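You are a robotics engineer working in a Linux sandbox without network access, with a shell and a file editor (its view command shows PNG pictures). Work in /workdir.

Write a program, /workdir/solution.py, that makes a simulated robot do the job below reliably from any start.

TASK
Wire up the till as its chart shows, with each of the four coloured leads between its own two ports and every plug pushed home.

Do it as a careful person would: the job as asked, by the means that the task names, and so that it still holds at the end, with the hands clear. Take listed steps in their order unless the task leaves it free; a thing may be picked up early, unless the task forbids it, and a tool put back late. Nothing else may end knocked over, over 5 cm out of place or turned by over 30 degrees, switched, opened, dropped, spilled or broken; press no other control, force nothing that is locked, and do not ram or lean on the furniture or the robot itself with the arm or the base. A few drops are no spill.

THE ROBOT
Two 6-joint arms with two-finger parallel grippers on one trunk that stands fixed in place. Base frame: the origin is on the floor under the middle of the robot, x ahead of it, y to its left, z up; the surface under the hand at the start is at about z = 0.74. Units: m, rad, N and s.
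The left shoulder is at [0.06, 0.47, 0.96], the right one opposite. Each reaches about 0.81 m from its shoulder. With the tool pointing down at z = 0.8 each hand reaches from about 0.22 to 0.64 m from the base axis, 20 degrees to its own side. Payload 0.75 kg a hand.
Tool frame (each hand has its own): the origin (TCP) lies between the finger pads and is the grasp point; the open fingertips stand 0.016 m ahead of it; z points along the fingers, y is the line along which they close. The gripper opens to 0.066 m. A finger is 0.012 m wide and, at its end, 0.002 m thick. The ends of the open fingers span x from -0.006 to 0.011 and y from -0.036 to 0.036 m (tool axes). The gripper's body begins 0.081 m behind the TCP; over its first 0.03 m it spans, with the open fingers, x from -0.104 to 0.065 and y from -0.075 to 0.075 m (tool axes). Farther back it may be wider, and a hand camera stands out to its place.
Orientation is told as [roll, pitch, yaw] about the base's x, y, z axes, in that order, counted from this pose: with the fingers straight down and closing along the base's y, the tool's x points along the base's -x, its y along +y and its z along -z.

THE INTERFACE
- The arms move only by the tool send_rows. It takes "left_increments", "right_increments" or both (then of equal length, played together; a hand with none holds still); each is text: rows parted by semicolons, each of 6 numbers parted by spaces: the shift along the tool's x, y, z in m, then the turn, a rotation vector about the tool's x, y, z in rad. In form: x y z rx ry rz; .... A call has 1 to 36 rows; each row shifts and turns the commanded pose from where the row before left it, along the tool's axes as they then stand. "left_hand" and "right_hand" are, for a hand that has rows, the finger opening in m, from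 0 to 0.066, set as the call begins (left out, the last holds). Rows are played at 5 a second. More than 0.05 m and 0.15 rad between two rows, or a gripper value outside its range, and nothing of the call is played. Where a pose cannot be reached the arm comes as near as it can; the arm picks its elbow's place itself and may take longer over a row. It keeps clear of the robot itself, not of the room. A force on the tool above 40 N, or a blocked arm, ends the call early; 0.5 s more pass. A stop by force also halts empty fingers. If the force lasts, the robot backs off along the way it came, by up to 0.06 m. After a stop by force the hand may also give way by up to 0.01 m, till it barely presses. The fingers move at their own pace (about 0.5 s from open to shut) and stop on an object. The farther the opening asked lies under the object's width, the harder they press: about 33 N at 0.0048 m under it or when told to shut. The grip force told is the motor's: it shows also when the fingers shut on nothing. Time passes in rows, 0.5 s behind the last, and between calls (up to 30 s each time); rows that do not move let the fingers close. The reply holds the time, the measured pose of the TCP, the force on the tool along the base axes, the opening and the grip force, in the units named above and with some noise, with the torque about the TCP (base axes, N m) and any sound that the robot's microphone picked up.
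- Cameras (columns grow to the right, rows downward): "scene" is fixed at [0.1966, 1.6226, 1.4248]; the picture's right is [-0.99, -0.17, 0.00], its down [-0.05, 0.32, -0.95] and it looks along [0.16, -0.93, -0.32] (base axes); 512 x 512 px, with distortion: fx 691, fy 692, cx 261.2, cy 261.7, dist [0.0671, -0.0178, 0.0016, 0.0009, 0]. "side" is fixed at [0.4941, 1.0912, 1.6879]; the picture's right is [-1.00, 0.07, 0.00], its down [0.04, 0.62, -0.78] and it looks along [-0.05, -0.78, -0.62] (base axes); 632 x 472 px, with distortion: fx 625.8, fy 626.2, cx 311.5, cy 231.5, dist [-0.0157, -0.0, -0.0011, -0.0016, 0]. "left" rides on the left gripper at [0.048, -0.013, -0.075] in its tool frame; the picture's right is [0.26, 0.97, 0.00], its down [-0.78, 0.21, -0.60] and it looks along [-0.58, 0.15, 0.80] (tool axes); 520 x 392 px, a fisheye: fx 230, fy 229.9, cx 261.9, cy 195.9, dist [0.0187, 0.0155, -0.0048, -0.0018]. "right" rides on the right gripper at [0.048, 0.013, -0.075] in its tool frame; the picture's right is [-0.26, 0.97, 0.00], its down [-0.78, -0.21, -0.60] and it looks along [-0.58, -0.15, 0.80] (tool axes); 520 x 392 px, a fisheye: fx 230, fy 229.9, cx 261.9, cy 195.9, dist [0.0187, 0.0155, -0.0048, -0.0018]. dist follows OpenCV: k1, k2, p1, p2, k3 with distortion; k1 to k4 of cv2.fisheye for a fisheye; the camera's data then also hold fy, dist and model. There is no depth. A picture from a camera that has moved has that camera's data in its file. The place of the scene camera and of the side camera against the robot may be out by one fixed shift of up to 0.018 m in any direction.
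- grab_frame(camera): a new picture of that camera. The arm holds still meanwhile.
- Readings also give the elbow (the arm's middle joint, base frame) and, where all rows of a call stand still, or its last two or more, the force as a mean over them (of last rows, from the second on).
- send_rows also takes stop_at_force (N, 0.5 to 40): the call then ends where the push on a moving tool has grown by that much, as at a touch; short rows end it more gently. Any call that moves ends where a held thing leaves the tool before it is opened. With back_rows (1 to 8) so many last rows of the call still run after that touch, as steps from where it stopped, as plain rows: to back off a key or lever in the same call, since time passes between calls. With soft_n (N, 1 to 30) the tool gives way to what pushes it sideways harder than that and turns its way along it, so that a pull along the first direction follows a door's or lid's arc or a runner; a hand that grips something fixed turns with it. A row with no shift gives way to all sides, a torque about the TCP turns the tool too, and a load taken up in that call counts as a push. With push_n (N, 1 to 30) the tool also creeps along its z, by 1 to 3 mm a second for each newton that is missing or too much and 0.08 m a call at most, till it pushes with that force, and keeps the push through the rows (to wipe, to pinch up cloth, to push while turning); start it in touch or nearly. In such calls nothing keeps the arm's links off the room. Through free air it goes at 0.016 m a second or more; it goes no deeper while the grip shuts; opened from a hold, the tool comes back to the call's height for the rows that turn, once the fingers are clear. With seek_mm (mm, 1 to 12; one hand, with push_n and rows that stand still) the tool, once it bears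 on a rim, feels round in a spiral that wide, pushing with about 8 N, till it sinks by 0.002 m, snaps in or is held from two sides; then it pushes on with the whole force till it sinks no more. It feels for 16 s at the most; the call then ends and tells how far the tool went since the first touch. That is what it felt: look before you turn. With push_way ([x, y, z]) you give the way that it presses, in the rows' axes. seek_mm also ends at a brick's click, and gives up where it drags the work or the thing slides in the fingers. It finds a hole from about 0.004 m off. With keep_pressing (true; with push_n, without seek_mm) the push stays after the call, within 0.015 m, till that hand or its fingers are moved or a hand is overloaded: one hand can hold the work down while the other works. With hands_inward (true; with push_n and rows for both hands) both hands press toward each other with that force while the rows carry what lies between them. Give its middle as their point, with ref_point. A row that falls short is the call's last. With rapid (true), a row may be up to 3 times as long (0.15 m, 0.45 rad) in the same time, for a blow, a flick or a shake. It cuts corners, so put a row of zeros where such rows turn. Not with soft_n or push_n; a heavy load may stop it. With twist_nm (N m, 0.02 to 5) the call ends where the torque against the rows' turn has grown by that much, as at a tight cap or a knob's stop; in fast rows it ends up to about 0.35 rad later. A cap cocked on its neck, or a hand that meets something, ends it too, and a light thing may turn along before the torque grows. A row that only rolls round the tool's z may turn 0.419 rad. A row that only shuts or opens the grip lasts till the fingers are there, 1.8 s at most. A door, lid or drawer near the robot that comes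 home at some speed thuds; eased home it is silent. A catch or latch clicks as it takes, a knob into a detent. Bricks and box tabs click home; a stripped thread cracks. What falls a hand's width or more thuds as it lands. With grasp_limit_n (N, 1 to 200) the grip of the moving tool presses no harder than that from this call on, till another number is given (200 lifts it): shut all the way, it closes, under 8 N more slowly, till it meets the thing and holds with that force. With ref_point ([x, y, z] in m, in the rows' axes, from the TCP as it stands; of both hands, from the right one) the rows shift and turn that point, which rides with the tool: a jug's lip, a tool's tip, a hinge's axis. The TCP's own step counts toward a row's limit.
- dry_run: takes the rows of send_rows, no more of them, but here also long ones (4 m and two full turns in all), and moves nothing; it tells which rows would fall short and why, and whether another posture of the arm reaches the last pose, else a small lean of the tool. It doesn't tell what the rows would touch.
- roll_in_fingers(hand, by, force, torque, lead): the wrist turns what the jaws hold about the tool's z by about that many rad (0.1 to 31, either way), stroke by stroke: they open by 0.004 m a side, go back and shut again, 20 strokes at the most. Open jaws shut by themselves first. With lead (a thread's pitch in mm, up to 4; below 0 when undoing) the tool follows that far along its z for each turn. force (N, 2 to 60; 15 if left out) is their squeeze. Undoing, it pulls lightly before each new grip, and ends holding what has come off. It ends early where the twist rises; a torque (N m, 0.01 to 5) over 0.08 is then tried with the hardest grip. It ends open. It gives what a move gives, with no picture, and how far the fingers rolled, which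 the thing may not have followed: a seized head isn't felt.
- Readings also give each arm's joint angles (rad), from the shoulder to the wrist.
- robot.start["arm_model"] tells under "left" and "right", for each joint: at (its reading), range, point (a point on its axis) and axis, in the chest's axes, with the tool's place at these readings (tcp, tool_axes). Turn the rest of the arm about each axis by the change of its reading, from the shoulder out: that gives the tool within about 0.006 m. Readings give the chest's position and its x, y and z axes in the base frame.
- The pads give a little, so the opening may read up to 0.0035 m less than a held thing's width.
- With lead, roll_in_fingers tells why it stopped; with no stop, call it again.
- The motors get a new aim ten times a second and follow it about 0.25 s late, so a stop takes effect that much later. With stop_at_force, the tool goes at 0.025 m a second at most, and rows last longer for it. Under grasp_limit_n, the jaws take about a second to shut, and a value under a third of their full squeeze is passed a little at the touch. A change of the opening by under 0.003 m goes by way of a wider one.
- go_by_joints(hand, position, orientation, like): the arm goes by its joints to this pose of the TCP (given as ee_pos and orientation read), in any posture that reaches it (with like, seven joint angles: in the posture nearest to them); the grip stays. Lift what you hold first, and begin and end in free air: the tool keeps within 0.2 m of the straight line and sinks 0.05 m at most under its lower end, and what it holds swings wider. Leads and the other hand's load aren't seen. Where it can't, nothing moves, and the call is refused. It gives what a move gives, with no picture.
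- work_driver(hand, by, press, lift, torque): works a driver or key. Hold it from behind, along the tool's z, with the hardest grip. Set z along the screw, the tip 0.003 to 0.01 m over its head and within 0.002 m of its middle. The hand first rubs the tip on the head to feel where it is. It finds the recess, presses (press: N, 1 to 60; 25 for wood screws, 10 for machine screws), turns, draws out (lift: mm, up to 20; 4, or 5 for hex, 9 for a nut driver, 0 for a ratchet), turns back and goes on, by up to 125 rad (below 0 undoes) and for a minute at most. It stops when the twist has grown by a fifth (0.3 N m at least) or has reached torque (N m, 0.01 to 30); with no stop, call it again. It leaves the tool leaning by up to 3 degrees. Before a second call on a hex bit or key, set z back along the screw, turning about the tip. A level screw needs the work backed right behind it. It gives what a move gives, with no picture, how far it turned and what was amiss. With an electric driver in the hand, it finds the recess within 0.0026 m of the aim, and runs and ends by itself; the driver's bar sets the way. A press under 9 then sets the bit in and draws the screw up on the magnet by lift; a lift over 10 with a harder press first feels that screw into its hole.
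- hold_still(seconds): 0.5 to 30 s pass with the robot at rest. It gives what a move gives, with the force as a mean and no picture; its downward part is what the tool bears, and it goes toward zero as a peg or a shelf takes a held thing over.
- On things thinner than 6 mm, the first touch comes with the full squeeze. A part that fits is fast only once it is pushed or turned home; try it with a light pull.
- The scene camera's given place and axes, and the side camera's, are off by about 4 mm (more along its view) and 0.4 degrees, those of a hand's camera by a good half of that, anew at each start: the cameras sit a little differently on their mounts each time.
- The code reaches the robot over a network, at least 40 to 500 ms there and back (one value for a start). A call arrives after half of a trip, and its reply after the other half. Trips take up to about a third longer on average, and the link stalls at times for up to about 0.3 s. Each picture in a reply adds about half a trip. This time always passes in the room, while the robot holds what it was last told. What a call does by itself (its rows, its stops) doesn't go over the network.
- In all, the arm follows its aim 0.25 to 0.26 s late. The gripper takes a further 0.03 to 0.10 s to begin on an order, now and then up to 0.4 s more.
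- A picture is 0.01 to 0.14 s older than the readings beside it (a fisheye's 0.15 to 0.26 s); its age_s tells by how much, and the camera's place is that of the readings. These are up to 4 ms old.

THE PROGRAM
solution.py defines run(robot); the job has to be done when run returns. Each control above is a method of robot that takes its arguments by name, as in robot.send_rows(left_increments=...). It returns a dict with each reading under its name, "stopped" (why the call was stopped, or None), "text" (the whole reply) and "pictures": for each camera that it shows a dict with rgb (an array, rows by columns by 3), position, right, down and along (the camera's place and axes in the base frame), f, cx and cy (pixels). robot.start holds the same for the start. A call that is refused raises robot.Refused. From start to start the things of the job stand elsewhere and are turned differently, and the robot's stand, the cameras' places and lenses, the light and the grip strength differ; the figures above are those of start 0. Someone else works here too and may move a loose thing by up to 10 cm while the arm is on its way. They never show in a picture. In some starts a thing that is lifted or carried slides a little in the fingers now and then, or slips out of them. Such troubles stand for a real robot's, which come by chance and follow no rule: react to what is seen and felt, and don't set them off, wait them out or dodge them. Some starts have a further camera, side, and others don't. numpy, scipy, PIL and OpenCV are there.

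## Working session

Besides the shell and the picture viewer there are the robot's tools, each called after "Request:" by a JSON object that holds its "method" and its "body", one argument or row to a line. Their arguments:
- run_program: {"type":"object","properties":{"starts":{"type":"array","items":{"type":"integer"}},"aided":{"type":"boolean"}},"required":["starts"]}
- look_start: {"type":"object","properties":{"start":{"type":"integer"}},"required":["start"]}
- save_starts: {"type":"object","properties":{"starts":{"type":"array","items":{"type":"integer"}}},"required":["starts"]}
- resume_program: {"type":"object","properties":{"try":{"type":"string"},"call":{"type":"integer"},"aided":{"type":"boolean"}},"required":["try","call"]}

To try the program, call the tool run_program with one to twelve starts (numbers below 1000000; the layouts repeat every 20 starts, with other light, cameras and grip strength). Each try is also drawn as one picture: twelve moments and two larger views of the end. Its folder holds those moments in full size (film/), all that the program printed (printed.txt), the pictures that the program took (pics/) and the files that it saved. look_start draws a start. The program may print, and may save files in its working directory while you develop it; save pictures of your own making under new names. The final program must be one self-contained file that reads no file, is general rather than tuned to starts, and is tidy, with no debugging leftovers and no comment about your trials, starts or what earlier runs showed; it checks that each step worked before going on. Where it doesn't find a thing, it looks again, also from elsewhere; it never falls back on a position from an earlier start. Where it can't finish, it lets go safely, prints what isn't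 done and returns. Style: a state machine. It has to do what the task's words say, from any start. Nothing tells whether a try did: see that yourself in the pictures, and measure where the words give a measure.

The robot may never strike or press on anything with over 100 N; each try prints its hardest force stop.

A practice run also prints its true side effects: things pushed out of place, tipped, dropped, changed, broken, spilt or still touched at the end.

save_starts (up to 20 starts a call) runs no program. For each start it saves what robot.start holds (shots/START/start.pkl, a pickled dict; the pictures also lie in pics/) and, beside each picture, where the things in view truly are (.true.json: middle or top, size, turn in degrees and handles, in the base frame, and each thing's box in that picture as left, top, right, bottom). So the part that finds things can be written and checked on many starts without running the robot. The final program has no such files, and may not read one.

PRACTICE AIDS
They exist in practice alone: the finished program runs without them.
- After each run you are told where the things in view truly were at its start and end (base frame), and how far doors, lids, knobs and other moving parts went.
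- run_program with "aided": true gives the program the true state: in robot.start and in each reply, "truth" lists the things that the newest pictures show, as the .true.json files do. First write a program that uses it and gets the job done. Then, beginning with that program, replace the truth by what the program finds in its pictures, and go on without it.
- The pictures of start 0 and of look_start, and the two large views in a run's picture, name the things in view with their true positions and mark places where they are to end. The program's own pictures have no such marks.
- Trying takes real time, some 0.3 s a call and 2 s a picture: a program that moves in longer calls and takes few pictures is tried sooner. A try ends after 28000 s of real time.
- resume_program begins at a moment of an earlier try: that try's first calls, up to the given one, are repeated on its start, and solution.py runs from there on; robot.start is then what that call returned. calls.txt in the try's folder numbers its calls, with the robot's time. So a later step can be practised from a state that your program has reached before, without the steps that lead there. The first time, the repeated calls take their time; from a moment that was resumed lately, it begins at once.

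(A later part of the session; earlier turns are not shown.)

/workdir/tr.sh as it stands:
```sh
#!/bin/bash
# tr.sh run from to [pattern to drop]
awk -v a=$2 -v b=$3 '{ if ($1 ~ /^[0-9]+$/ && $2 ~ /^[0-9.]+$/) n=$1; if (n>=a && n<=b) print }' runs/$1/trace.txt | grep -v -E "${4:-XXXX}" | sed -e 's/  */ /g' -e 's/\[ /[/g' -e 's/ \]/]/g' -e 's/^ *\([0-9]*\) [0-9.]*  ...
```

```bash
cd /workdir; ./tr.sh 011_start14 97 108 'move off|steady|letters|== (carry|grip|line|next|find_plug)|spot' | cut -c1-150; echo;  ./tr.sh 011_start13 88 108 'move off|steady|letters|== (carry|grip|line|next|find_plug)|spot' | cut -c1-150; python3 - <<'E'
import re,glob
# per plug: presses in enter and push_home
for f in sorted(glob.glob('/workdir/runs/011_*/trace.txt')):
    o='';st=None
    for l in open(f):
        m=re.search(r'== (\w+)',l)
        if m:
            st=m[1]
            if st=='enter': c={'enter':0,'push_home':0}; F=0
            if st=='let_go': o+=' %d/%d/%d'%(c['enter']//2,c['push_home']-1,F)
        if ' press ' in l: c[st]+=1; F=max(F,-float(re.search(r'F \[ *(\S+)',l)[1]))
    print(f[18:26],o)
E
```

```text
97 == enter
98 press [4. 0. 0. 9.] tip [6.7 -1. 0.3] [0.2 -0.1 -0.1] TRUE [2.5 0.4 0.4] [-1. 1.] F [-8. -0.5 0.7] 
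98 == push_home
99 press [9. -1. 0.3 14.] tip [9.7 -0.8 0.4] [0.2 0.3 0.] TRUE [4.5 0.4 0.4] [-1. 1.] F [-19. -2.2 4.2] 
100 press [9. -0.8 0.4 18.] tip [11. -0.9 0.3] [-0.1 -0.2 0.7] TRUE [6.5 -0.6 0.4] [-1. 1.] F [-7.7 2.6 2.7] 
101 press [9. -0.9 0.3 21.] tip [11.1 -1. 0.3] [0.2 -0.2 0.4] TRUE [6.5 0.4 0.4] [-1. 1.] F [-7.3 4.4 0.8] 
102 press [9. -1. 0.3 24.] tip [11.1 -1.3 0.4] [0.2 -0.1 0.1] TRUE [6.5 -0.6 0.4] [-1. 1.] F [-11. 3.2 -2.] 
102 == let_go
106 see_in_port [0.8464, 0.0026] tip [6.4 -0.1 -0.1] [0.2 0.5 0.1] TRUE [6.5 -1. 0.4] [-1. 0.] 
 seat 0.85 gap 2.6 
let_go: the plug is not home
106 == recover right blue VIDEO
108 == find_port right blue VIDEO

89 follow_held 0.7006 tip [-5.9 -1.5 -2.1] [-0.1 -0.7 -0.2] TRUE [-9.5 -0.1 1.8] [-16. 1.] own [1.7 -0.2 1.8 -0.6 -0.2 0.4]
92 == enter
93 press [4. 0. 0. 9.] tip [4.6 -0.1 2.1] [0.3 -0.1 -0.2] TRUE [0.5 0.4 5.8] [-16. -0.] F [-13.7 -4.1 5.6] 
94 follow_held 0.6697 tip [3.6 -0.6 1.6] [0.1 -0.2 -0.1] TRUE [0.5 0.4 5.8] [-16. -0.] own [1.7 -0.2 1.8 -0.6 -0.2 0.6]
95 press [1. 0. 0. 3.] tip [2.7 -0.9 1.9] [-0.5 -0.5 -0.3] TRUE [-1.5 -0.6 5.8] [-16. -0.] F [1.6 -0.2 1.1] 
96 press [4. 0.9 -1.9 9.] tip [5. 0.3 -2.1] [0.1 0.1 -0.1] TRUE [1.5 0.3 1.8] [-16. -0.] F [-7.6 -3.6 1.] 
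96 == push_home
97 press [9. 0.3 -2.1 14.] tip [7.5 0.4 -3.] [0.2 0.4 0.1] TRUE [3.8 0.3 -0.1] [-14. -0.] F [-16.3 -3.5 3.] 
98 press [9. 0.4 -3. 18.] tip [8.3 0.6 -2.6] [0.3 0.4 0.1] TRUE [4.8 0.3 -0.1] [-14. -0.] F [-22.1 -4.9 2.6] 
99 press [9. 0.6 -2.6 21.] tip [9. 0.9 -2.6] [0.8 0.4 -0.2] TRUE [5.8 0.9 0.9] [-14. -1.] F [-22.6 -6.1 5.8] 
100 press [9. 0.9 -2.6 24.] tip [9.4 0.9 -2.5] [0.5 0.3 0.1] TRUE [5.8 1.3 0.9] [-14. -0.] F [-21.9 -6.2 4.4] 
100 == let_go
104 see_in_port [0.864, 0.0064] tip [2.6 0.2 0.3] [-1. -1.7 -1.8] TRUE [5.4 0.9 0.6] [-6. -1.] 
 seat 0.86 gap 6.4 
let_go: the plug is not home
104 == recover right blue VIDEO
106 == find_port right blue VIDEO
108 see_in_port [0.8482, 0.0076] tip [1.4 0.2 0.2] [-0.2 -1.1 -1.5] TRUE [5.4 0.9 0.6] [-6. -1.] 
108 == reach_for_plug
start10/  0/3/20 1/1/20 0/1/15 0/1/16 1/1/19 1/1/21 0/1/20 0/1/17
start11/  0/1/14 0/1/20 2/1/21 0/1/15 0/1/16 1/1/19 0/1/19 0/1/21
start12/  0/1/15 0/1/16 0/1/21 0/1/18 0/1/17 0/1/17 0/1/16 0/1/16
start13/  1/2/18 0/1/22 0/1/20 1/3/22 0/1/18 0/1/22 0/1/14 0/1/19 0/1/17
start14/  0/1/16 0/1/23 0/1/22 0/3/19 0/3/32 0/1/16 1/1/23 0/1/16 0/1/14
start15/  0/1/15 0/1/19 2/1/18 0/1/13 1/1/19 0/1/21 0/1/16 0/1/17
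start16/  0/2/16 0/1/19 1/1/24 5/1/19 1/1/19 0/1/21 0/1/14 0/1/19
start17/  0/1/16 0/1/23 0/1/23 0/1/17 0/1/18 1/1/27 0/1/17 0/1/15
start18/  0/1/15 0/1/21 0/1/19 0/1/14 0/1/19
start7/t  0/1/15 1/1/18 0/1/22 1/1/14 0/1/22 0/1/17 0/1/14 0/1/20
start8/t  0/1/13 0/1/18 1/1/18 0/1/15 0/1/14 0/1/20
start9/t  0/2/16 0/1/20 0/1/15 0/1/15 0/1/20 0/1/17 0/1/16 0/1/15
```

```bash
cd /workdir && ls && wc -l src/*.py && cat build.sh && cat src/a_head.py
```

```text
__pycache__
an1.py
an2.py
an3.py
an4.py
an5.py
an6.py
an7.py
ba.pkl
ba.py
bench.py
bs.py
build.sh
cam0.py
dev.py
dv.py
e1.py
e2.py
e3.py
e4.py
e5.py
e6.py
e7.py
e8.py
font0.py
kin.py
lag.pkl
lib0.py
lib1.py
mkops.py
mont.py
pics
rp.py
runs
shots
sol.py
solution.py
src
start0
t1.py
t2.py
t3.py
t4.py
t5.py
t6.py
t7.py
t8.py
t9.py
tr.sh
trk0.py
v
vf.py
vw.py
wrap.py
  154 src/a_head.py
  378 src/b_vision.py
  227 src/c_est.py
  120 src/d_arm.py
  318 src/e_job.py
 1197 total
cd /workdir; for f in a_head b_vision c_est d_arm e_job; do cat src/$f.py; done > sol.py
"""Wires up the till: each of the four leads goes between the two ports that the chart gives it.

The arms' readings are some millimetres and degrees out, and a port forgives about one
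millimetre. So one Kalman filter holds the joints' offsets, the hand cameras' mounts, the place
of each device and the place of the plug in work, and each picture corrects it: the printed
letters tell where the devices are, the plug's outline tells where its tip is. A state machine
(Job) fetches one plug after the other, feels its tip into the port and pushes it home.

Units are m, rad and N. Poses are 4 x 4 matrices, with these axes:
  hand    at the TCP, the fingers along -z, closing along y (the base's axes with the tool down)
  device  at the foot of its front face, x into it, z up; a port has the same axes at its mouth
  plug    at the middle of its body's front, x along the metal tip, z up
"""
from collections import namedtuple
from copy import copy
from functools import lru_cache, partial

import cv2
import numpy as np
from numpy.linalg import inv, norm
from scipy.spatial.transform import Rotation

# ------------------------------------------------------------------------------------ the kit

Device = namedtuple('Device', 'y ink name_height')  # ink: 1 for light letters, -1 for dark ones
Port = namedtuple('Port', 'colour device label y label_height')
Plug = namedtuple('Plug', 'width tip')

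TILL = 'TILL COMPUTER'
DEVICES = {  # y: about where it stands in the row, counted from the till
    'BACKUP BATTERY': Device(0.39, 1, 0.00566),
    'RECEIPT PRINTER': Device(0.24, -1, 0.00570),
    TILL: Device(0.0, 1, 0.00635),
    'CUSTOMER DISPLAY': Device(-0.22, 1, 0.00501),
    'BARCODE SCANNER': Device(-0.355, -1, 0.00498),
}
CHART = [  # in the order of work: a lead's shorter way first, so that its other plug turns least
    Port('yellow', 'BARCODE SCANNER', 'DATA', 0.0, 0.01166),
    Port('yellow', TILL, 'SCANNER', -0.085, 0.00757),
    Port('blue', TILL, 'DISPLAY', 0.0, 0.00884),
    Port('blue', 'CUSTOMER DISPLAY', 'VIDEO', 0.0, 0.01129),
    Port('grey', 'RECEIPT PRINTER', 'DATA', -0.036, 0.01166),
    Port('grey', TILL, 'PRINTER', 0.085, 0.00855),
    Port('red', 'BACKUP BATTERY', '24 V OUT', 0.0, 0.00842),
    Port('red', 'RECEIPT PRINTER', '24 V IN', 0.036, 0.01130),
]
PLUGS = {'red': Plug(0.014, 0.010), 'grey': Plug(0.018, 0.009),
         'blue': Plug(0.021, 0.009), 'yellow': Plug(0.016, 0.013)}
PLUG_LENGTH, PLUG_HEIGHT, PLUG_ROUNDING = 0.030, 0.014, 0.0015
BOARD_LEVEL = 0.749                                     # the table's height and the board on it
PORT_Z, LABEL_Z, NAME_Z = 0.042, 0.0642, 0.0132         # over the board
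KEYS = ['blue'] * 4 + ['grey'] * 4 + ['yellow'] * 3 + ['red', 'green']  # the till's key columns
KEY_PITCH, KEYS_DEPTH, KEYS_MIDDLE = 0.0192, 0.085, (0.055, 0.0, 0.098)
CHROMA = {'blue': (-0.33, -0.1), 'grey': (0.0, 0.0), 'yellow': (0.4, 0.17),
          'red': (0.38, -0.35), 'green': (-0.08, 0.45)}

# ----------------------------------------------------------------------------------- geometry


def turn(vector):
    return cv2.Rodrigues(np.asarray(vector, float))[0]


def turn_vector(matrix):
    return Rotation.from_matrix(matrix).as_rotvec()


def frame(position, axes):
    result = np.eye(4)
    result[:3, :3], result[:3, 3] = axes, position
    return result


def pose(x=0.0, y=0.0, z=0.0, roll=0.0, pitch=0.0, yaw=0.0):
    return frame((x, y, z), turn((0, 0, yaw)) @ turn((0, pitch, 0)) @ turn((roll, 0, 0)))


def numbers(where):
    """The inverse of pose()."""
    return np.r_[where[:3, 3], Rotation.from_matrix(where[:3, :3]).as_euler('xyz')]


def place(where, points):
    return np.asarray(points, float) @ where[:3, :3].T + where[:3, 3]


def raised(where, height):
    return pose(z=height) @ where


def difference(start, end):
    """Shift and turn from one pose to another, along the base's axes."""
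    return np.r_[end[:3, 3] - start[:3, 3], turn_vector(end[:3, :3] @ start[:3, :3].T)]


def line(start, end, step):
    """Poses on the straight way to end, at most step (and 3 steps in rad) apart."""
    way = difference(start, end)
    count = max(1, int(np.ceil(max(norm(way[:3]), norm(way[3:]) / 3) / step)))
    return [frame(start[:3, 3] + part * way[:3], turn(part * way[3:]) @ start[:3, :3])
            for part in np.arange(1, count + 1) / count]


def square_axes(columns):
    u, _, v = np.linalg.svd(np.transpose(columns))
    return u @ v


TOOL_AXES = np.diag([-1.0, 1.0, -1.0])  # the interface's tool axes in the hand's axes
REAL_JOINTS = [0, 1, 3, 4, 5, 6]        # the third of the seven readings is always zero


class Linkage:
    """Kinematics of one arm."""

    def __init__(self, start, side):
        model = start['arm_model'][side]
        chest = frame(start['chest position'], square_axes(start['chest axes']))
        self.zero = np.array(model['at'])[REAL_JOINTS]
        self.limits = np.array(model['range'])[REAL_JOINTS]
        self.points = place(chest, np.array(model['point'])[REAL_JOINTS])
        axes = np.array(model['axis'])[REAL_JOINTS] @ chest[:3, :3].T
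        self.axes = axes / norm(axes, axis=1, keepdims=True)
        self.end = chest @ frame(model['tcp'], square_axes(model['tool_axes']) @ TOOL_AXES)

    def links(self, joints):
        link = np.eye(4)
        for angle, point, axis in zip(joints - self.zero, self.points, self.axes):
            axes = turn(angle * axis)
            link = link @ frame(point - axes @ point, axes)
            yield link

    def hand(self, joints):
        return list(self.links(joints))[-1] @ self.end

    def jacobian(self, joints, at):
        links = np.array(list(self.links(joints)))
        axes = np.einsum('nij,nj->ni', links[:, :3, :3], self.axes)
        points = np.einsum('nij,nj->ni', links[:, :3, :3], self.points) + links[:, :3, 3]
        return np.vstack([np.cross(axes, at - points).T, axes.T])

    def solve(self, goal, near):
        """Joint angles for a pose of the hand, in the posture of near."""
        joints = np.array(near, float)
        for _ in range(50):
            hand = self.hand(joints)
            error = difference(hand, goal)
            if np.abs(error).max() < 1e-6:
                break
            slope = self.jacobian(joints, hand[:3, 3])
            step = np.linalg.solve(slope.T @ slope + 1e-6 * np.eye(6), slope.T @ error)
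            joints += step * min(1.0, 0.3 / np.abs(step).max())
        return joints
```

```bash
cd /workdir && cat src/b_vision.py
```

```text
# ----------------------------------------------------------------------------------- pictures

# Points of a body (its own axes) seen at pixels; only the error along each direction counts,
# and a direction's length is one over the pixel error to expect.
Sighting = namedtuple('Sighting', 'points pixels directions')


def ramp(value, low, high):
    return np.clip((value - low) / (high - low), 0, 1)


def chroma(rgb):
    """Red against blue, and green against both, whatever the brightness."""
    red, green, blue = np.moveaxis(rgb, -1, 0)
    return np.stack([red - blue, 2 * green - red - blue], -1) / (red + green + blue + 12)[..., None]


def balanced(rgb):
    """Takes out a camera's colour cast and exposure: the whitest things in view become neutral."""
    pixels = cv2.GaussianBlur(rgb, (0, 0), 1.5)[::3, ::3].reshape(-1, 3)
    pixels = pixels[pixels.max(1) <= max(245, np.median(pixels.max(1)))]
    whiteness = pixels.min(1)
    return rgb * (210 / (pixels[whiteness >= np.percentile(whiteness, 95)].mean(0) + 1))


def sample(image, pixels):
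    return cv2.remap(image, pixels.astype(np.float32), None, cv2.INTER_CUBIC)


def summit(scores):
    """Offset (column, row) of the best score from the middle, to a fraction of a cell, or None."""
    row, column = np.unravel_index(np.argmax(scores), scores.shape)
    if not (0 < row < scores.shape[0] - 1 and 0 < column < scores.shape[1] - 1):
        return None
    s = scores[row - 1:row + 2, column - 1:column + 2]
    slope = np.array([s[1, 2] - s[1, 0], s[2, 1] - s[0, 1]]) / 2
    twist = (s[0, 2] + s[2, 0] - s[0, 0] - s[2, 2]) / 4
    bend = np.array([[2 * s[1, 1] - s[1, 0] - s[1, 2], twist],
                     [twist, 2 * s[1, 1] - s[0, 1] - s[2, 1]]])
    if np.linalg.eigvalsh(bend)[0] < 1e-3:
        return None
    return (column, row) + np.linalg.solve(bend, slope) - (np.array(scores.shape[::-1]) - 1) / 2


def centred(count):
    return (count - 1) / 2 - np.arange(count)


class Picture:
    """One picture with its lens. A view is the pose of a body in the camera's axes."""

    def __init__(self, data):
        self.rgb = balanced(np.asarray(data['rgb'], np.float32))
        self.grey = cv2.cvtColor(self.rgb, cv2.COLOR_RGB2GRAY)
        self.camera = frame(data['position'],
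                            square_axes([data['right'], data['down'], data['along']]))
        self.focal = np.array([data['f'], data.get('fy', data['f'])])
        self.centre = np.array([data['cx'], data['cy']])
        self.fisheye = data.get('model') == 'fisheye'
        self.bend = np.r_[1.0, data.get('dist', [])[:4 if self.fisheye else 2]][::-1]

    def pixels(self, view, points):
        seen = place(view, points)
        aside = np.hypot(seen[..., 0], seen[..., 1]) + 1e-12
        angle = np.arctan2(aside, seen[..., 2])
        radius = np.minimum(angle, 1.5) if self.fisheye else np.tan(np.minimum(angle, 0.8))
        scale = radius * np.polyval(self.bend, radius ** 2) / aside
        return seen[..., :2] * scale[..., None] * self.focal + self.centre

    def likeness(self, colour):
        """How much each pixel looks like a plug of that colour, from 0 to 1."""
        rgb = cv2.GaussianBlur(self.rgb, (0, 0), 0.8)
        warm, green = np.moveaxis(chroma(rgb), -1, 0)
        if colour == 'red':
            return ramp(green, -0.08, -0.25)
        if colour == 'blue':
            return ramp(warm, -0.06, -0.22)
        if colour == 'yellow':
            return ramp(0.6 * warm + 0.8 * green, 0.2, 0.3)
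        return (ramp(warm, 0.14, 0.07) * ramp(warm, -0.14, -0.08) * ramp(green, -0.12, -0.06)
                * ramp(rgb.sum(-1), 40, 160))

    def from_above(self, image, view, middle, size, cell):
        """The image laid out on a level plane; also the point under each cell."""
        x, y = np.meshgrid(*(centred(round(length / cell)) * cell for length in size), indexing='ij')
        points = np.stack([x, y, 0 * x], -1) + middle
        return sample(image, self.pixels(view, points)), points


def find_till(picture):
    """The till by the colours of its keys: (score, x, y, yaw) of its front face."""
    cell, best = 0.004, (0.0,)
    x, y = np.meshgrid(centred(33) * cell, centred(73) * cell, indexing='ij')
    column = np.floor(len(KEYS) / 2 - y / KEY_PITCH)
    pattern = np.zeros(x.shape + (2,), np.float32)
    for index, colour in enumerate(KEYS):
        pattern[(column == index) & (np.abs(x) < KEYS_DEPTH / 2)] = CHROMA[colour]
    colours = chroma(cv2.GaussianBlur(picture.rgb, (0, 0), 1.0))
    for yaw in np.radians(np.arange(-24, 25, 6)):
        plane = pose(0.52, 0, BOARD_LEVEL + KEYS_MIDDLE[2], yaw=yaw)
        flat, points = picture.from_above(colours, inv(picture.camera) @ plane, 0, (0.7, 1.2), cell)
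        flat += np.random.default_rng(0).normal(0, 0.02, flat.shape).astype(np.float32)
        _, score, _, (j, i) = cv2.minMaxLoc(cv2.matchTemplate(flat, pattern, cv2.TM_CCOEFF_NORMED))
        front = place(plane, points[i + len(x) // 2, j + len(x.T) // 2] - KEYS_MIDDLE)
        best = max(best, (score, front[0], front[1], yaw))
    return best


# ---------------------------------------------------------------------------------- lettering

def arc(x, y, width, height, start, end):
    angles = np.radians(np.linspace(start, end, 13))
    return list(zip(x + width * np.cos(angles), y + height * np.sin(angles)))


STEM = [(20, -9), (20, 109)]
GLYPHS = {  # capitals 100 high: advance in bold, advance in thin type, the strokes' middle lines
    ' ': (40.4, 40.4, []),
    'A': (105, 97, [[(11, -9), (52.5, 102), (94, -9)], [(27, 33), (78, 33)]]),
    'B': (105, 97, [STEM, [(20, 92), *arc(63, 72, 21, 20, 90, -90), (20, 52)],
                    [*arc(64, 30, 24, 22, 90, -90), (20, 8)]]),
    'C': (105, 105, [arc(56, 50, 39.5, 43, 35, 325)]),
    'D': (105, 105, [STEM, [(20, 92), *arc(48, 50, 40.5, 42, 90, -90), (20, 8)]]),
    'E': (97, 97, [STEM, [(20, 92), (88, 92)], [(20, 51), (84, 51)], [(20, 8), (91, 8)]]),
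    'I': (40.4, 40.4, [STEM]),
    'K': (105, 97, [STEM, [(24, 40), (92, 107)], [(46, 58), (97, -7)]]),
    'L': (88.8, 80.8, [STEM, [(20, 8), (84, 8)]]),
    'M': (121, 121, [[(19, -9), (19, 109)], [(21, 109), (60.5, 0), (100, 109)],
                     [(102, -9), (102, 109)]]),
    'N': (105, 105, [[(19, -9), (19, 109)], [(17, 108), (88, -8)], [(86, -9), (86, 109)]]),
    'O': (113, 113, [arc(56.5, 50, 40, 43, 0, 180), arc(56.5, 50, 40, 43, 180, 360)]),
    'P': (97, 97, [STEM, [(20, 92), *arc(56, 67.5, 25.5, 24.5, 90, -90), (20, 43)]]),
    'R': (105, 105, [STEM, [(20, 92), *arc(60, 69, 25, 23, 90, -90), (20, 46)],
                     [(63, 46), (95, -9)]]),
    'S': (97, 97, [arc(48, 72, 29, 21, 15, 250) + arc(47.5, 29, 33, 22, 70, -170)]),
    'T': (88.8, 88.8, [[(2, 92), (87, 92)], [(44.4, 92), (44.4, -9)]]),
    'U': (105, 105, [[(19, 109), *arc(52, 38, 33, 31, 180, 360), (85, 109)]]),
    'V': (97, 97, [[(8.5, 109), (48.5, -2), (88.5, 109)]]),
    'Y': (97, 97, [[(8, 109), (48.5, 45), (89, 109)], [(48.5, 47), (48.5, -9)]]),
    '2': (80.8, 80.8, [[*arc(40, 71, 24, 22, 170, -35), (20, 22), (13, 8)], [(5, 8), (75, 8)]]),
    '4': (80.8, 80.8, [[(57, -9), (57, 109)], [(57, 102), (9, 31)], [(2, 28), (80, 28)]]),
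}
KERNING = {'AT': -10.8, 'TA': -10.8, 'AY': -13.3}

Print = namedtuple('Print', 'text y z height bold ink')  # a line of text on a device's face


def label_of(port):
    return Print(port.label, port.y + 0.00017, LABEL_Z, port.label_height, True,
                 DEVICES[port.device].ink)


def prints_on(name):
    device = DEVICES[name]
    return ([label_of(port) for port in CHART if port.device == name]
            + [Print(name, 0.00017, NAME_Z, device.name_height, False, device.ink)])


@lru_cache(None)
def typeset(printed, cell, blur):
    """The line as an image, and the column of each letter's middle."""
    fine, lefts, width = 8, [], 0.0
    advances = [GLYPHS[letter][0 if printed.bold else 1] for letter in printed.text]
    for index, advance in enumerate(advances):
        lefts.append(width)
        width += advance + KERNING.get(printed.text[index:index + 2], 0)
    scale = printed.height / 100 / cell
    size = np.round(np.array([width, 100]) * scale + 0.005 / cell).astype(int)
    image = np.zeros(size[::-1] * fine, np.uint8)
    pen, stretch = ((10.3, 8.2), 1.0) if printed.bold else ((6.8, 5.6), 1.05)
    for letter, left, advance in zip(printed.text, lefts, advances):
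        for stroke in GLYPHS[letter][2]:
            path = ((np.array(stroke) - (0, 50)) * (advance / GLYPHS[letter][0], -stretch)
                    + (left - width / 2, 0))
            for a, b in zip(path[:-1], path[1:]):
                along = 0.8 * (b - a) / (norm(b - a) + 1e-9)
                across = np.array([-along[1], along[0]]) / 0.8 * pen
                a, b = a - along, b + along
                corners = np.array([a + across, b + across, b - across, a - across])
                corners = (corners * scale + size / 2) * fine - 0.5
                cv2.fillConvexPoly(image, np.round(16 * corners).astype(np.int32), 255, shift=4)
    image[np.abs(centred(len(image))) > 50.5 * scale * fine] = 0
    image = cv2.resize(np.float32(image) * printed.ink, size.tolist(), interpolation=cv2.INTER_AREA)
    middles = [size[0] / 2 + (left + (advance - width) / 2) * scale
               for letter, left, advance in zip(printed.text, lefts, advances) if letter != ' ']
    return cv2.GaussianBlur(image, (0, 0), blur / cell), middles


def face_points(rows, columns, cell):
    z, y = np.meshgrid(centred(rows) * cell, centred(columns) * cell, indexing='ij')
    return np.stack([0 * y, y, z], -1)


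def point_sighting(points, pixels, errors):
    """A Sighting in which both of each pixel's coordinates count."""
    points, pixels = np.reshape(points, (-1, 3)), np.reshape(pixels, (-1, 2))
    directions = np.eye(2) / np.reshape(errors, (-1, 1, 1)) * np.ones((len(points), 1, 1))
    return Sighting(points.repeat(2, 0), pixels.repeat(2, 0), directions.reshape(-1, 2))


def find_word(picture, view, printed):
    """Searches a wide part of the picture for a whole label: (score, Sighting of its corners)."""
    cell, best = 0.001, (0.0, None)
    pattern, _ = typeset(printed, cell, 0.0008)
    grid = face_points(len(pattern) + 110, len(pattern.T) + 260, cell)
    corners = np.array([(0, y, z) for y in (-0.025, 0, 0.025) for z in (-0.005, 0.005)])
    middle = np.array([0, printed.y, printed.z])
    grey = cv2.GaussianBlur(picture.grey, (0, 0), 0.7)
    for scale in 1.06 ** np.arange(-7, 8):
        for roll in (-0.07, 0.0, 0.07):
            warp = view @ frame(middle, scale * turn((roll, 0, 0)))
            flat = sample(grey, picture.pixels(warp, grid))
            _, score, _, (j, i) = cv2.minMaxLoc(cv2.matchTemplate(flat, pattern, cv2.TM_CCOEFF_NORMED))
            if score > best[0]:
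                shift = np.array([0, 130 - j, 55 - i]) * cell
                best = score, point_sighting(corners + middle, picture.pixels(warp, corners + shift), 1.0)
    return best


def match_letters(picture, view, prints, reach, cell):
    """For each legible letter on a device: its place, and its scores at shifts of up to reach."""
    margin, eye = round(reach / cell), inv(view)[:3, 3]
    for printed in prints:
        middle = np.array([0, printed.y, printed.z])
        if printed.height * picture.focal[0] * -eye[0] / norm(middle - eye) ** 2 < 4.5:
            continue
        pattern, columns = typeset(printed, cell, cell)
        rows, width = pattern.shape
        grid = face_points(rows + 2 * margin, width + 2 * margin, cell) + middle
        flat = sample(picture.grey, picture.pixels(view, grid))
        half = printed.height / cell * (0.65 if printed.bold else 1.3)
        for column in columns if printed.bold else columns[1::2]:
            a, b = max(0, int(column - half)), min(width, int(column + half) + 1)
            yield (middle + (0, (width / 2 - column) * cell, 0),
                   cv2.matchTemplate(flat[:, a:b + 2 * margin], pattern[:, a:b], cv2.TM_CCOEFF_NORMED))


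def find_shift(picture, view, prints):
    """The shift along a device's face on which its letters agree, as a pose; else none at all."""
    cell, votes = 0.0006, np.zeros((1, 1))
    for _, scores in match_letters(picture, view, prints, 0.024, cell):
        votes = votes + cv2.blur(cv2.dilate(ramp(scores, 0.55, 0.85), np.ones((5, 5))), (3, 3))
    row, column = np.unravel_index(np.argmax(votes), votes.shape)
    shift = centred(len(votes))[[column, row]] * cell
    return pose(0, *shift) if votes.max() > 2.4 else pose()


def find_letters(picture, view, prints, reach):
    """Finds single letters on a device within reach of where they are expected."""
    cell, points, pixels, errors = 0.0004, [], [], []
    for point, scores in match_letters(picture, view, prints, reach, cell):
        offset = summit(scores)
        if offset is not None and scores.max() > 0.72:
            points.append(point)
            pixels.append(picture.pixels(view, point - np.r_[0, offset] * cell))
            errors.append(0.1 + 1.2 * (1 - scores.max()))
    return point_sighting(points, pixels, errors)


# ----------------------------------------------------------------------------------- outlines

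def plug_box(colour):
    """Middle and half sizes of a plug's body, less its rounding."""
    half = np.array([PLUG_LENGTH, PLUGS[colour].width, PLUG_HEIGHT]) / 2
    return np.array([-PLUG_LENGTH / 2, 0, 0]), half - PLUG_ROUNDING


def plug_outline(view, colour, held=False):
    """The edges of a plug's body that bound it in this view, as (start, end, outward)."""
    middle, half = plug_box(colour)
    eye, edges = inv(view)[:3, 3] - middle, []
    for along, a, b in ((0, 1, 2), (1, 2, 0), (2, 0, 1)):
        for sign_a, sign_b in ((1, 1), (1, -1), (-1, 1), (-1, -1)):
            if held and along == 0 and sign_a * eye[1] > 0:
                continue  # a finger covers it
            if (sign_a * eye[a] > half[a]) != (sign_b * eye[b] > half[b]):
                corner, reach = np.zeros(3), np.zeros(3)
                corner[a], corner[b], reach[along] = sign_a * half[a], sign_b * half[b], half[along]
                outward = np.cross(reach, eye - corner)
                outward *= np.sign(outward @ corner) / norm(outward)
                centre = middle + corner + PLUG_ROUNDING * outward
                edges.append((centre - reach, centre + reach, outward))
    return edges


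def finger_outline():
    """The edges that bound the open fingers' ends as their camera sees them, in the hand's axes."""
    corners = np.array([(-0.0141, 0.0444, 0.008), (-0.0096, 0.0327, -0.0164),
                        (0.0003, 0.0324, -0.0158), (0.0093, 0.0348, 0.010)])
    outwards = np.array([(-0.9, 0.4, -0.3), (0, -0.7, -0.7), (0.7, -0.7, 0)])
    return [(corners[k] * mirror, corners[k + 1] * mirror, outwards[k] * mirror)
            for mirror in ((1, 1, 1), (1, -1, 1)) for k in range(3)]


def find_edges(picture, view, edges, reach, inside, error):
    """Finds straight edges within reach pixels; inside maps what the body looks like."""
    points, pixels, directions = [], [], []
    steps = np.arange(-reach - 3, reach + 3.1, 0.5)
    for start, end, outward in edges:
        length = norm(np.diff(picture.pixels(view, [start, end]), axis=0))
        pieces = int(np.clip(length // 8, 1, 4))
        for part in np.linspace(0.04, 0.96, 5 * pieces).reshape(pieces, 5):
            on_edge = start + part[:, None] * (end - start)
            seen = picture.pixels(view, on_edge)
            normal = (seen[-1] - seen[0])[::-1] * (1, -1)
            normal *= np.sign(normal @ (picture.pixels(view, on_edge[2] + 0.001 * outward) - seen[2]))
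            normal /= norm(normal) + 1e-9
            across = seen[:, None] + steps[:, None] * normal
            profile = sample(picture.rgb, across).mean(0)
            profile = profile - 0.5 * profile.mean(1, keepdims=True)
            like = sample(inside, across).mean(0)
            change = norm(profile[5:-3] - profile[3:-5], axis=1)
            merit = (change * (0.15 + like[:-8]) * (1.3 - like[8:])
                     * np.exp(-(steps[4:-4] / reach) ** 2))
            k = 2 + np.argmax(merit[2:-2])
            k += np.argmax(change[k - 1:k + 2]) - 1
            before, peak, after = change[k - 1:k + 2]
            if peak > 2.5 and peak > max(before, after) and like[k] > 0.1:
                offset = steps[k + 4] + 0.25 * (after - before) / (2 * peak - before - after)
                points.append(on_edge[2])
                pixels.append(seen[2] + offset * normal)
                directions.append(normal / (error + 2.5 / peak))
    return Sighting(np.reshape(points, (-1, 3)), np.reshape(pixels, (-1, 2)),
                    np.reshape(directions, (-1, 2)))


def rate_places(picture, like, views, colour):
    """How well a plug fits the picture in each of some views that differ little."""
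    reference = views[len(views) // 2]
    pixel = norm(reference[:3, 3]) / picture.focal[0]
    inner, outer = [], []
    for start, end, outward in plug_outline(reference, colour):
        length = norm(np.diff(picture.pixels(reference, [start, end]), axis=0))
        for part in np.linspace(0.1, 0.9, int(np.clip(length / 3, 2, 10))):
            inner.append(start + part * (end - start) - 1.6 * pixel * outward)
            outer.append(start + part * (end - start) + 1.6 * pixel * outward)
    spine = [(-x, 0, 0) for x in (0.005, 0.015, 0.025, 0.034, 0.038, 0.042, 0.046)]
    views = np.array(views)
    inner, outer, spine = (
        picture.pixels(np.eye(4), points @ views[:, :3, :3].transpose(0, 2, 1) + views[:, None, :3, 3])
        for points in map(np.array, (inner, outer, spine)))
    within, without = sample(picture.rgb, inner), sample(picture.rgb, outer)
    contrast = norm(within - without, axis=-1) / (norm(within + without, axis=-1) + 40)
    within, without = sample(like, inner), sample(like, outer)
    border = within * (1 - without + np.sqrt(np.clip(3 * contrast, 0, 1))) / 2
    return 0.7 * border.mean(1) + 0.3 * sample(like, spine).mean(1)


def find_lying(picture, view, colour, middle, size):
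    """Plugs that lie on a part of the board, whose pose is view: [(score, pose), ...]."""
    cell, like, half = 0.001, picture.likeness(colour), pose(PLUG_LENGTH / 2)
    flat, points = picture.from_above(like, view, (*middle, PLUG_HEIGHT / 2), size, cell)
    thick = cv2.blur(flat, (15, 15))
    blobs = thick - 0.6 * cv2.blur(flat, (61, 61))
    shifts = [(x, y) for x in np.linspace(-0.009, 0.009, 7) for y in np.linspace(-0.006, 0.006, 5)]
    lead = [[(-x, y, -0.003) for y in np.linspace(-0.012, 0.012, 13)] for x in (0.052, 0.06, 0.068)]
    found = []
    for _ in range(6):
        _, most, _, (j, i) = cv2.minMaxLoc(blobs)
        if most < 0.4:
            break
        near = (norm(points - points[i, j], axis=-1) < 0.025) * np.maximum(thick - 0.35, 0) ** 2
        where = pose(*np.tensordot(near, points, 2) / near.sum()) @ half
        cv2.circle(blobs, (j, i), 30, 0, -1)
        for yaws, scale in ((np.arange(-180, 180, 12), 1.0), (np.arange(-12, 13, 3), 0.3)):
            best, score, about = -1, 0, where @ inv(half)
            for yaw in np.radians(yaws):
                turned = about @ pose(yaw=yaw) @ half
                tried = [turned @ frame((scale * x, scale * y, 0), np.eye(3)) for x, y in shifts]
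                scores = rate_places(picture, like, view @ np.array(tried), colour)
                chosen = tried[scores.argmax()]
                behind = sample(like, picture.pixels(view @ chosen, lead)).max(1).mean()
                merit = scores.max() + 0.15 * behind + 0.02 * chosen[0, 0]
                if merit > best:
                    best, score, where = merit, scores.max(), chosen
        found.append((score, where))
    return found
```

```bash
cd /workdir && cat src/c_est.py
```

```text
# ---------------------------------------------------------------------------------- estimator

DEBUG = 0
SIDES = ('left', 'right')
OFFSETS = {'left': np.arange(0, 6), 'right': np.arange(6, 12)}
MOUNT = {'left': np.arange(12, 18), 'right': np.arange(18, 24)}
STAND = {name: np.arange(24, 27) + 3 * index for index, name in enumerate(DEVICES)}  # x, y, yaw
LEVEL = 39
PLUG = np.arange(40, 46)


class Estimate:
    """Kalman filter over the joint offsets, the camera mounts, the devices and one plug."""

    def __init__(self, start, arms, till):
        self.arms, self.holder = arms, None
        self.state, self.covariance = np.zeros(46), np.zeros((46, 46))
        self.mounts = {side: inv(arms[side].read(start)) @ Picture(start['pictures'][side]).camera
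                       for side in SIDES}
        self.seen_at = {side: arms[side].joints for side in SIDES}
        for side in SIDES:
            self.doubt(OFFSETS[side], 0.035)
            self.doubt(MOUNT[side], [0.0025] * 3 + [0.005] * 3)
        self.reset([LEVEL], BOARD_LEVEL, 0.004)
        self.reset(PLUG, 0.0, 1.0)
        together, row = np.zeros((46, 3)), pose(*till[:2], yaw=till[2])
        for name, device in DEVICES.items():
            x, y, _ = place(row, (0, device.y, 0))
            self.reset(STAND[name], (x, y, till[2]), (0.002, 0.002, 0.01))
            together[STAND[name]] = [(1, 0, till[1] - y), (0, 1, x - till[0]), (0, 0, 1)]
        together *= (0.025, 0.025, 0.06)
        self.covariance += together @ together.T

    def doubt(self, part, spread):
        self.covariance[part, part] += np.square(spread)

    def reset(self, part, value, spread):
        self.state[part] = value
        self.covariance[part, :] = self.covariance[:, part] = 0
        self.doubt(part, spread)

    def save(self):
        return self.state.copy(), self.covariance.copy()

    def restore(self, saved):
        self.state, self.covariance = saved[0].copy(), saved[1].copy()

    def offsets(self, side):
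        return self.state[OFFSETS[side]]

    def hand(self, side):
        arm = self.arms[side]
        return arm.linkage.hand(arm.joints + self.offsets(side))

    def camera(self, side):
        return self.hand(side) @ self.mounts[side] @ pose(*self.state[MOUNT[side]])

    def device(self, name):
        x, y, yaw = self.state[STAND[name]]
        return pose(x, y, self.state[LEVEL], yaw=yaw)

    def port(self, port):
        return self.device(port.device) @ pose(0, port.y, PORT_Z)

    def plug(self):
        """The plug's state counts from the hand that holds it, else from the base."""
        own = pose(*self.state[PLUG])
        return self.hand(self.holder) @ own if self.holder else own

    def advance(self, side, picture):
        """Takes the arm to where a picture was taken; play and sag grow with the way it went."""
        arm = self.arms[side]
        arm.joints = arm.linkage.solve(picture.camera @ inv(self.mounts[side]), arm.joints)
        moved = np.abs(arm.joints - self.seen_at[side])
        self.seen_at[side] = arm.joints
        self.doubt(OFFSETS[side], 0.0003 + np.minimum(0.3 * moved, 0.0012)
                   + 0.006 * min(moved[:3].sum(), 1.0))

    def slope(self, function):
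        """The derivative of a function of the state."""
        value, columns = function(), []
        for index in range(46):
            self.state[index] += 1e-6
            columns.append((function() - value) / 1e-6)
            self.state[index] -= 1e-6
        return np.transpose(columns)

    def fit(self, misfit, prior):
        """The likeliest state, given a saved prior and misfit(), errors in units of their spread.

        Outliers are weighted down. Returns how far the prior had to give way, in the same units.
        """
        mean, root = prior[0], np.linalg.cholesky(prior[1] + 1e-14 * np.eye(46))
        for _ in range(6):
            errors, slope = misfit(), self.slope(misfit)
            design, target = slope @ root, slope @ (self.state - mean) - errors
            for bound in (60, 20, 8, 4, 2.5, 2.5):
                weighted = design.T / (1 + (errors / bound) ** 2)
                knowledge = np.eye(46) + weighted @ design
                strain = np.linalg.solve(knowledge, weighted @ target)
                errors = design @ strain - target
            before, self.state = self.state, mean + root @ strain
            if np.abs(self.state - before).max() < 0.004:
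                break
        self.covariance = root @ inv(knowledge) @ root.T
        return norm(strain)

    def errors(self, side, picture, sightings):
        """Misfit of (body, Sighting) pairs, where body() gives the body's pose."""
        camera, parts = inv(self.camera(side)), [np.zeros(0)]
        for body, seen in sightings:
            if len(seen.points):
                off = picture.pixels(camera @ body(), seen.points) - seen.pixels
                parts.append((off * seen.directions).sum(1))
        return np.concatenate(parts)

    def spot_label(self, side, picture, port):
        """Finds a port's label even far from where it is expected; tells whether it did."""
        body, label = partial(self.device, port.device), label_of(port)
        score, word = find_word(picture, inv(self.camera(side)) @ body(), label)
        before = self.save()
        for moved in (0, 1) if score > 0.6 else ():
            self.doubt(STAND[port.device], moved * np.array([0.05, 0.05, 0.1]))
            prior, seen = self.save(), word
            for reach in (0.003, 0.002, 0):
                misfit = partial(self.errors, side, picture, [(body, seen)])
                strain = self.fit(misfit, prior)
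                if reach:
                    seen = find_letters(picture, inv(self.camera(side)) @ body(), [label], reach)
            letters = np.sum(np.abs(misfit()).reshape(-1, 2).max(1) < 3)
            if DEBUG: print('   spot',port.label,'%.2f strain %.1f letters %d'%(score,strain,letters), np.abs(misfit()).round(1))
            if strain < 4.5 and letters >= 0.8 * len(label.text.replace(' ', '')):
                return True
            self.restore(before)
        return False

    def see_devices(self, side, picture, focus):
        """Corrects by the letters in view; returns how many were found on the device in focus."""
        device = self.device(focus)
        shift = find_shift(picture, inv(self.camera(side)) @ device, prints_on(focus))
        if norm(shift[:3, 3]) > 0.004:
            self.doubt(OFFSETS[side], 0.005)
            self.doubt(STAND[focus], (0.002, 0.002, 0.01))
        if DEBUG and norm(shift[:3, 3]) > 0.004: print('   shift', shift[1:3,3]*1000)
        prior, shift = self.save(), device @ shift @ inv(device)
        for reach in (0.0032, 0.002, 0.0012):
            camera, shift = inv(self.camera(side)) @ shift, pose()
            sightings = {name: (partial(self.device, name),
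                                find_letters(picture, camera @ self.device(name), prints_on(name), reach))
                         for name in DEVICES}
            self.fit(partial(self.errors, side, picture, sightings.values()), prior)
        return np.sum(np.abs(self.errors(side, picture, [sightings[focus]])) < 4) // 2

    def see_plug(self, side, picture, colour, prior=None):
        """Corrects by the outline of the plug in work; returns how well that then fits."""
        prior, like = prior or self.save(), picture.likeness(colour)
        for reach in (4, 3, 2):
            view = inv(self.camera(side)) @ self.plug()
            seen = find_edges(picture, view, plug_outline(view, colour, self.holder), reach, like, 0.3)
            self.fit(partial(self.errors, side, picture, [(self.plug, seen)]), prior)
        return rate_places(picture, like, [inv(self.camera(side)) @ self.plug()], colour)[0]

    def see_fingers(self, side, picture, other):
        """Finds how the camera sits on the hand, from two pictures of the open fingers."""
        picture, body = copy(picture), partial(self.hand, side)
        picture.rgb = np.maximum(picture.rgb, other.rgb)  # only the fingers are dark in both
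        prior, dark = self.save(), ramp(cv2.GaussianBlur(picture.rgb.mean(-1), (0, 0), 0.8), 120, 60)
        for reach in (12, 8, 4, 3):
            seen = find_edges(picture, inv(self.camera(side)) @ body(), finger_outline(), reach, dark, 0.6)
            self.fit(partial(self.errors, side, picture, [(body, seen)]), prior)

    def recast_plug(self, new_state, holder):
        """Replaces the plug's state by a function of the state, keeping what they share."""
        change = np.eye(46)
        change[PLUG] = self.slope(new_state)
        self.state[PLUG], self.holder = new_state(), holder
        self.covariance = change @ self.covariance @ change.T

    def lay_plug(self, where):
        """Takes a plug that lies on the board into work."""
        x, y, _, _, _, yaw = numbers(where)
        self.recast_plug(lambda: np.array([x, y, self.state[LEVEL] + PLUG_HEIGHT / 2, 0, 0, yaw]), None)
        self.doubt(PLUG, (0.003, 0.003, 0.0002, 0.01, 0.007, 0.1))

    def take_plug(self, side):
        """The fingers have shut: their pads centre the plug and square it."""
        def in_hand():
            own = inv(self.hand(side)) @ self.plug() @ pose(-PLUG_LENGTH / 2)
            x, _, z, _, pitch, _ = numbers(own)
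            return numbers(pose(x, 0, z, pitch=pitch) @ pose(PLUG_LENGTH / 2))
        self.recast_plug(in_hand, side)
        self.doubt(PLUG, (0.0005, 0.0003, 0.0005, 0.01, 0.015, 0.008))

    def follow_held(self, side, picture, colour):
        """Corrects the held plug, also if it has slid; returns how well its outline fits."""
        self.doubt(PLUG, (0.0001, 0.0001, 0.0001, 0.002, 0.006, 0.002))
        before = self.save()
        steady = self.see_plug(side, picture, colour)
        if steady > 0.85:
            return steady
        after = self.save()
        self.restore(before)
        own, half = pose(*self.state[PLUG]), pose(PLUG_LENGTH / 2)
        tried = [own @ inv(half) @ pose(x, 0, z, pitch=pitch) @ half
                 for x in np.linspace(-0.009, 0.009, 7) for z in np.linspace(-0.008, 0.008, 21)
                 for pitch in np.linspace(-0.3, 0.3, 13)]
        views = inv(self.camera(side)) @ self.hand(side) @ np.array(tried)
        best = rate_places(picture, picture.likeness(colour), views, colour).argmax()
        self.state[PLUG] = numbers(tried[best])
        self.doubt(PLUG, (0.003, 0, 0.003, 0, 0.1, 0))
        slid = self.see_plug(side, picture, colour)
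        if DEBUG: print('   steady %.2f slid %.2f'%(steady,slid), (self.state[PLUG]-after[0][PLUG])*1000)
        if slid > steady + 0.1:
            return slid
        self.restore(after)
        return steady

    def see_in_port(self, side, picture, port):
        """Looks for a plug in a port: how well it fits, and by how much it stands out."""
        gaps = np.arange(0, PLUGS[port.colour].tip, 0.001)
        views = inv(self.camera(side)) @ self.port(port) @ np.array([pose(-gap) for gap in gaps])
        gap = gaps[rate_places(picture, picture.likeness(port.colour), views, port.colour).argmax()]
        self.recast_plug(lambda: numbers(self.port(port) @ pose(-gap)), None)
        self.doubt(PLUG, (0.003, 0.0004, 0.0002, 0.02, 0.015, 0.02))
        score = self.see_plug(side, picture, port.colour)
        return score, -(inv(self.port(port)) @ self.plug())[0, 3]
```

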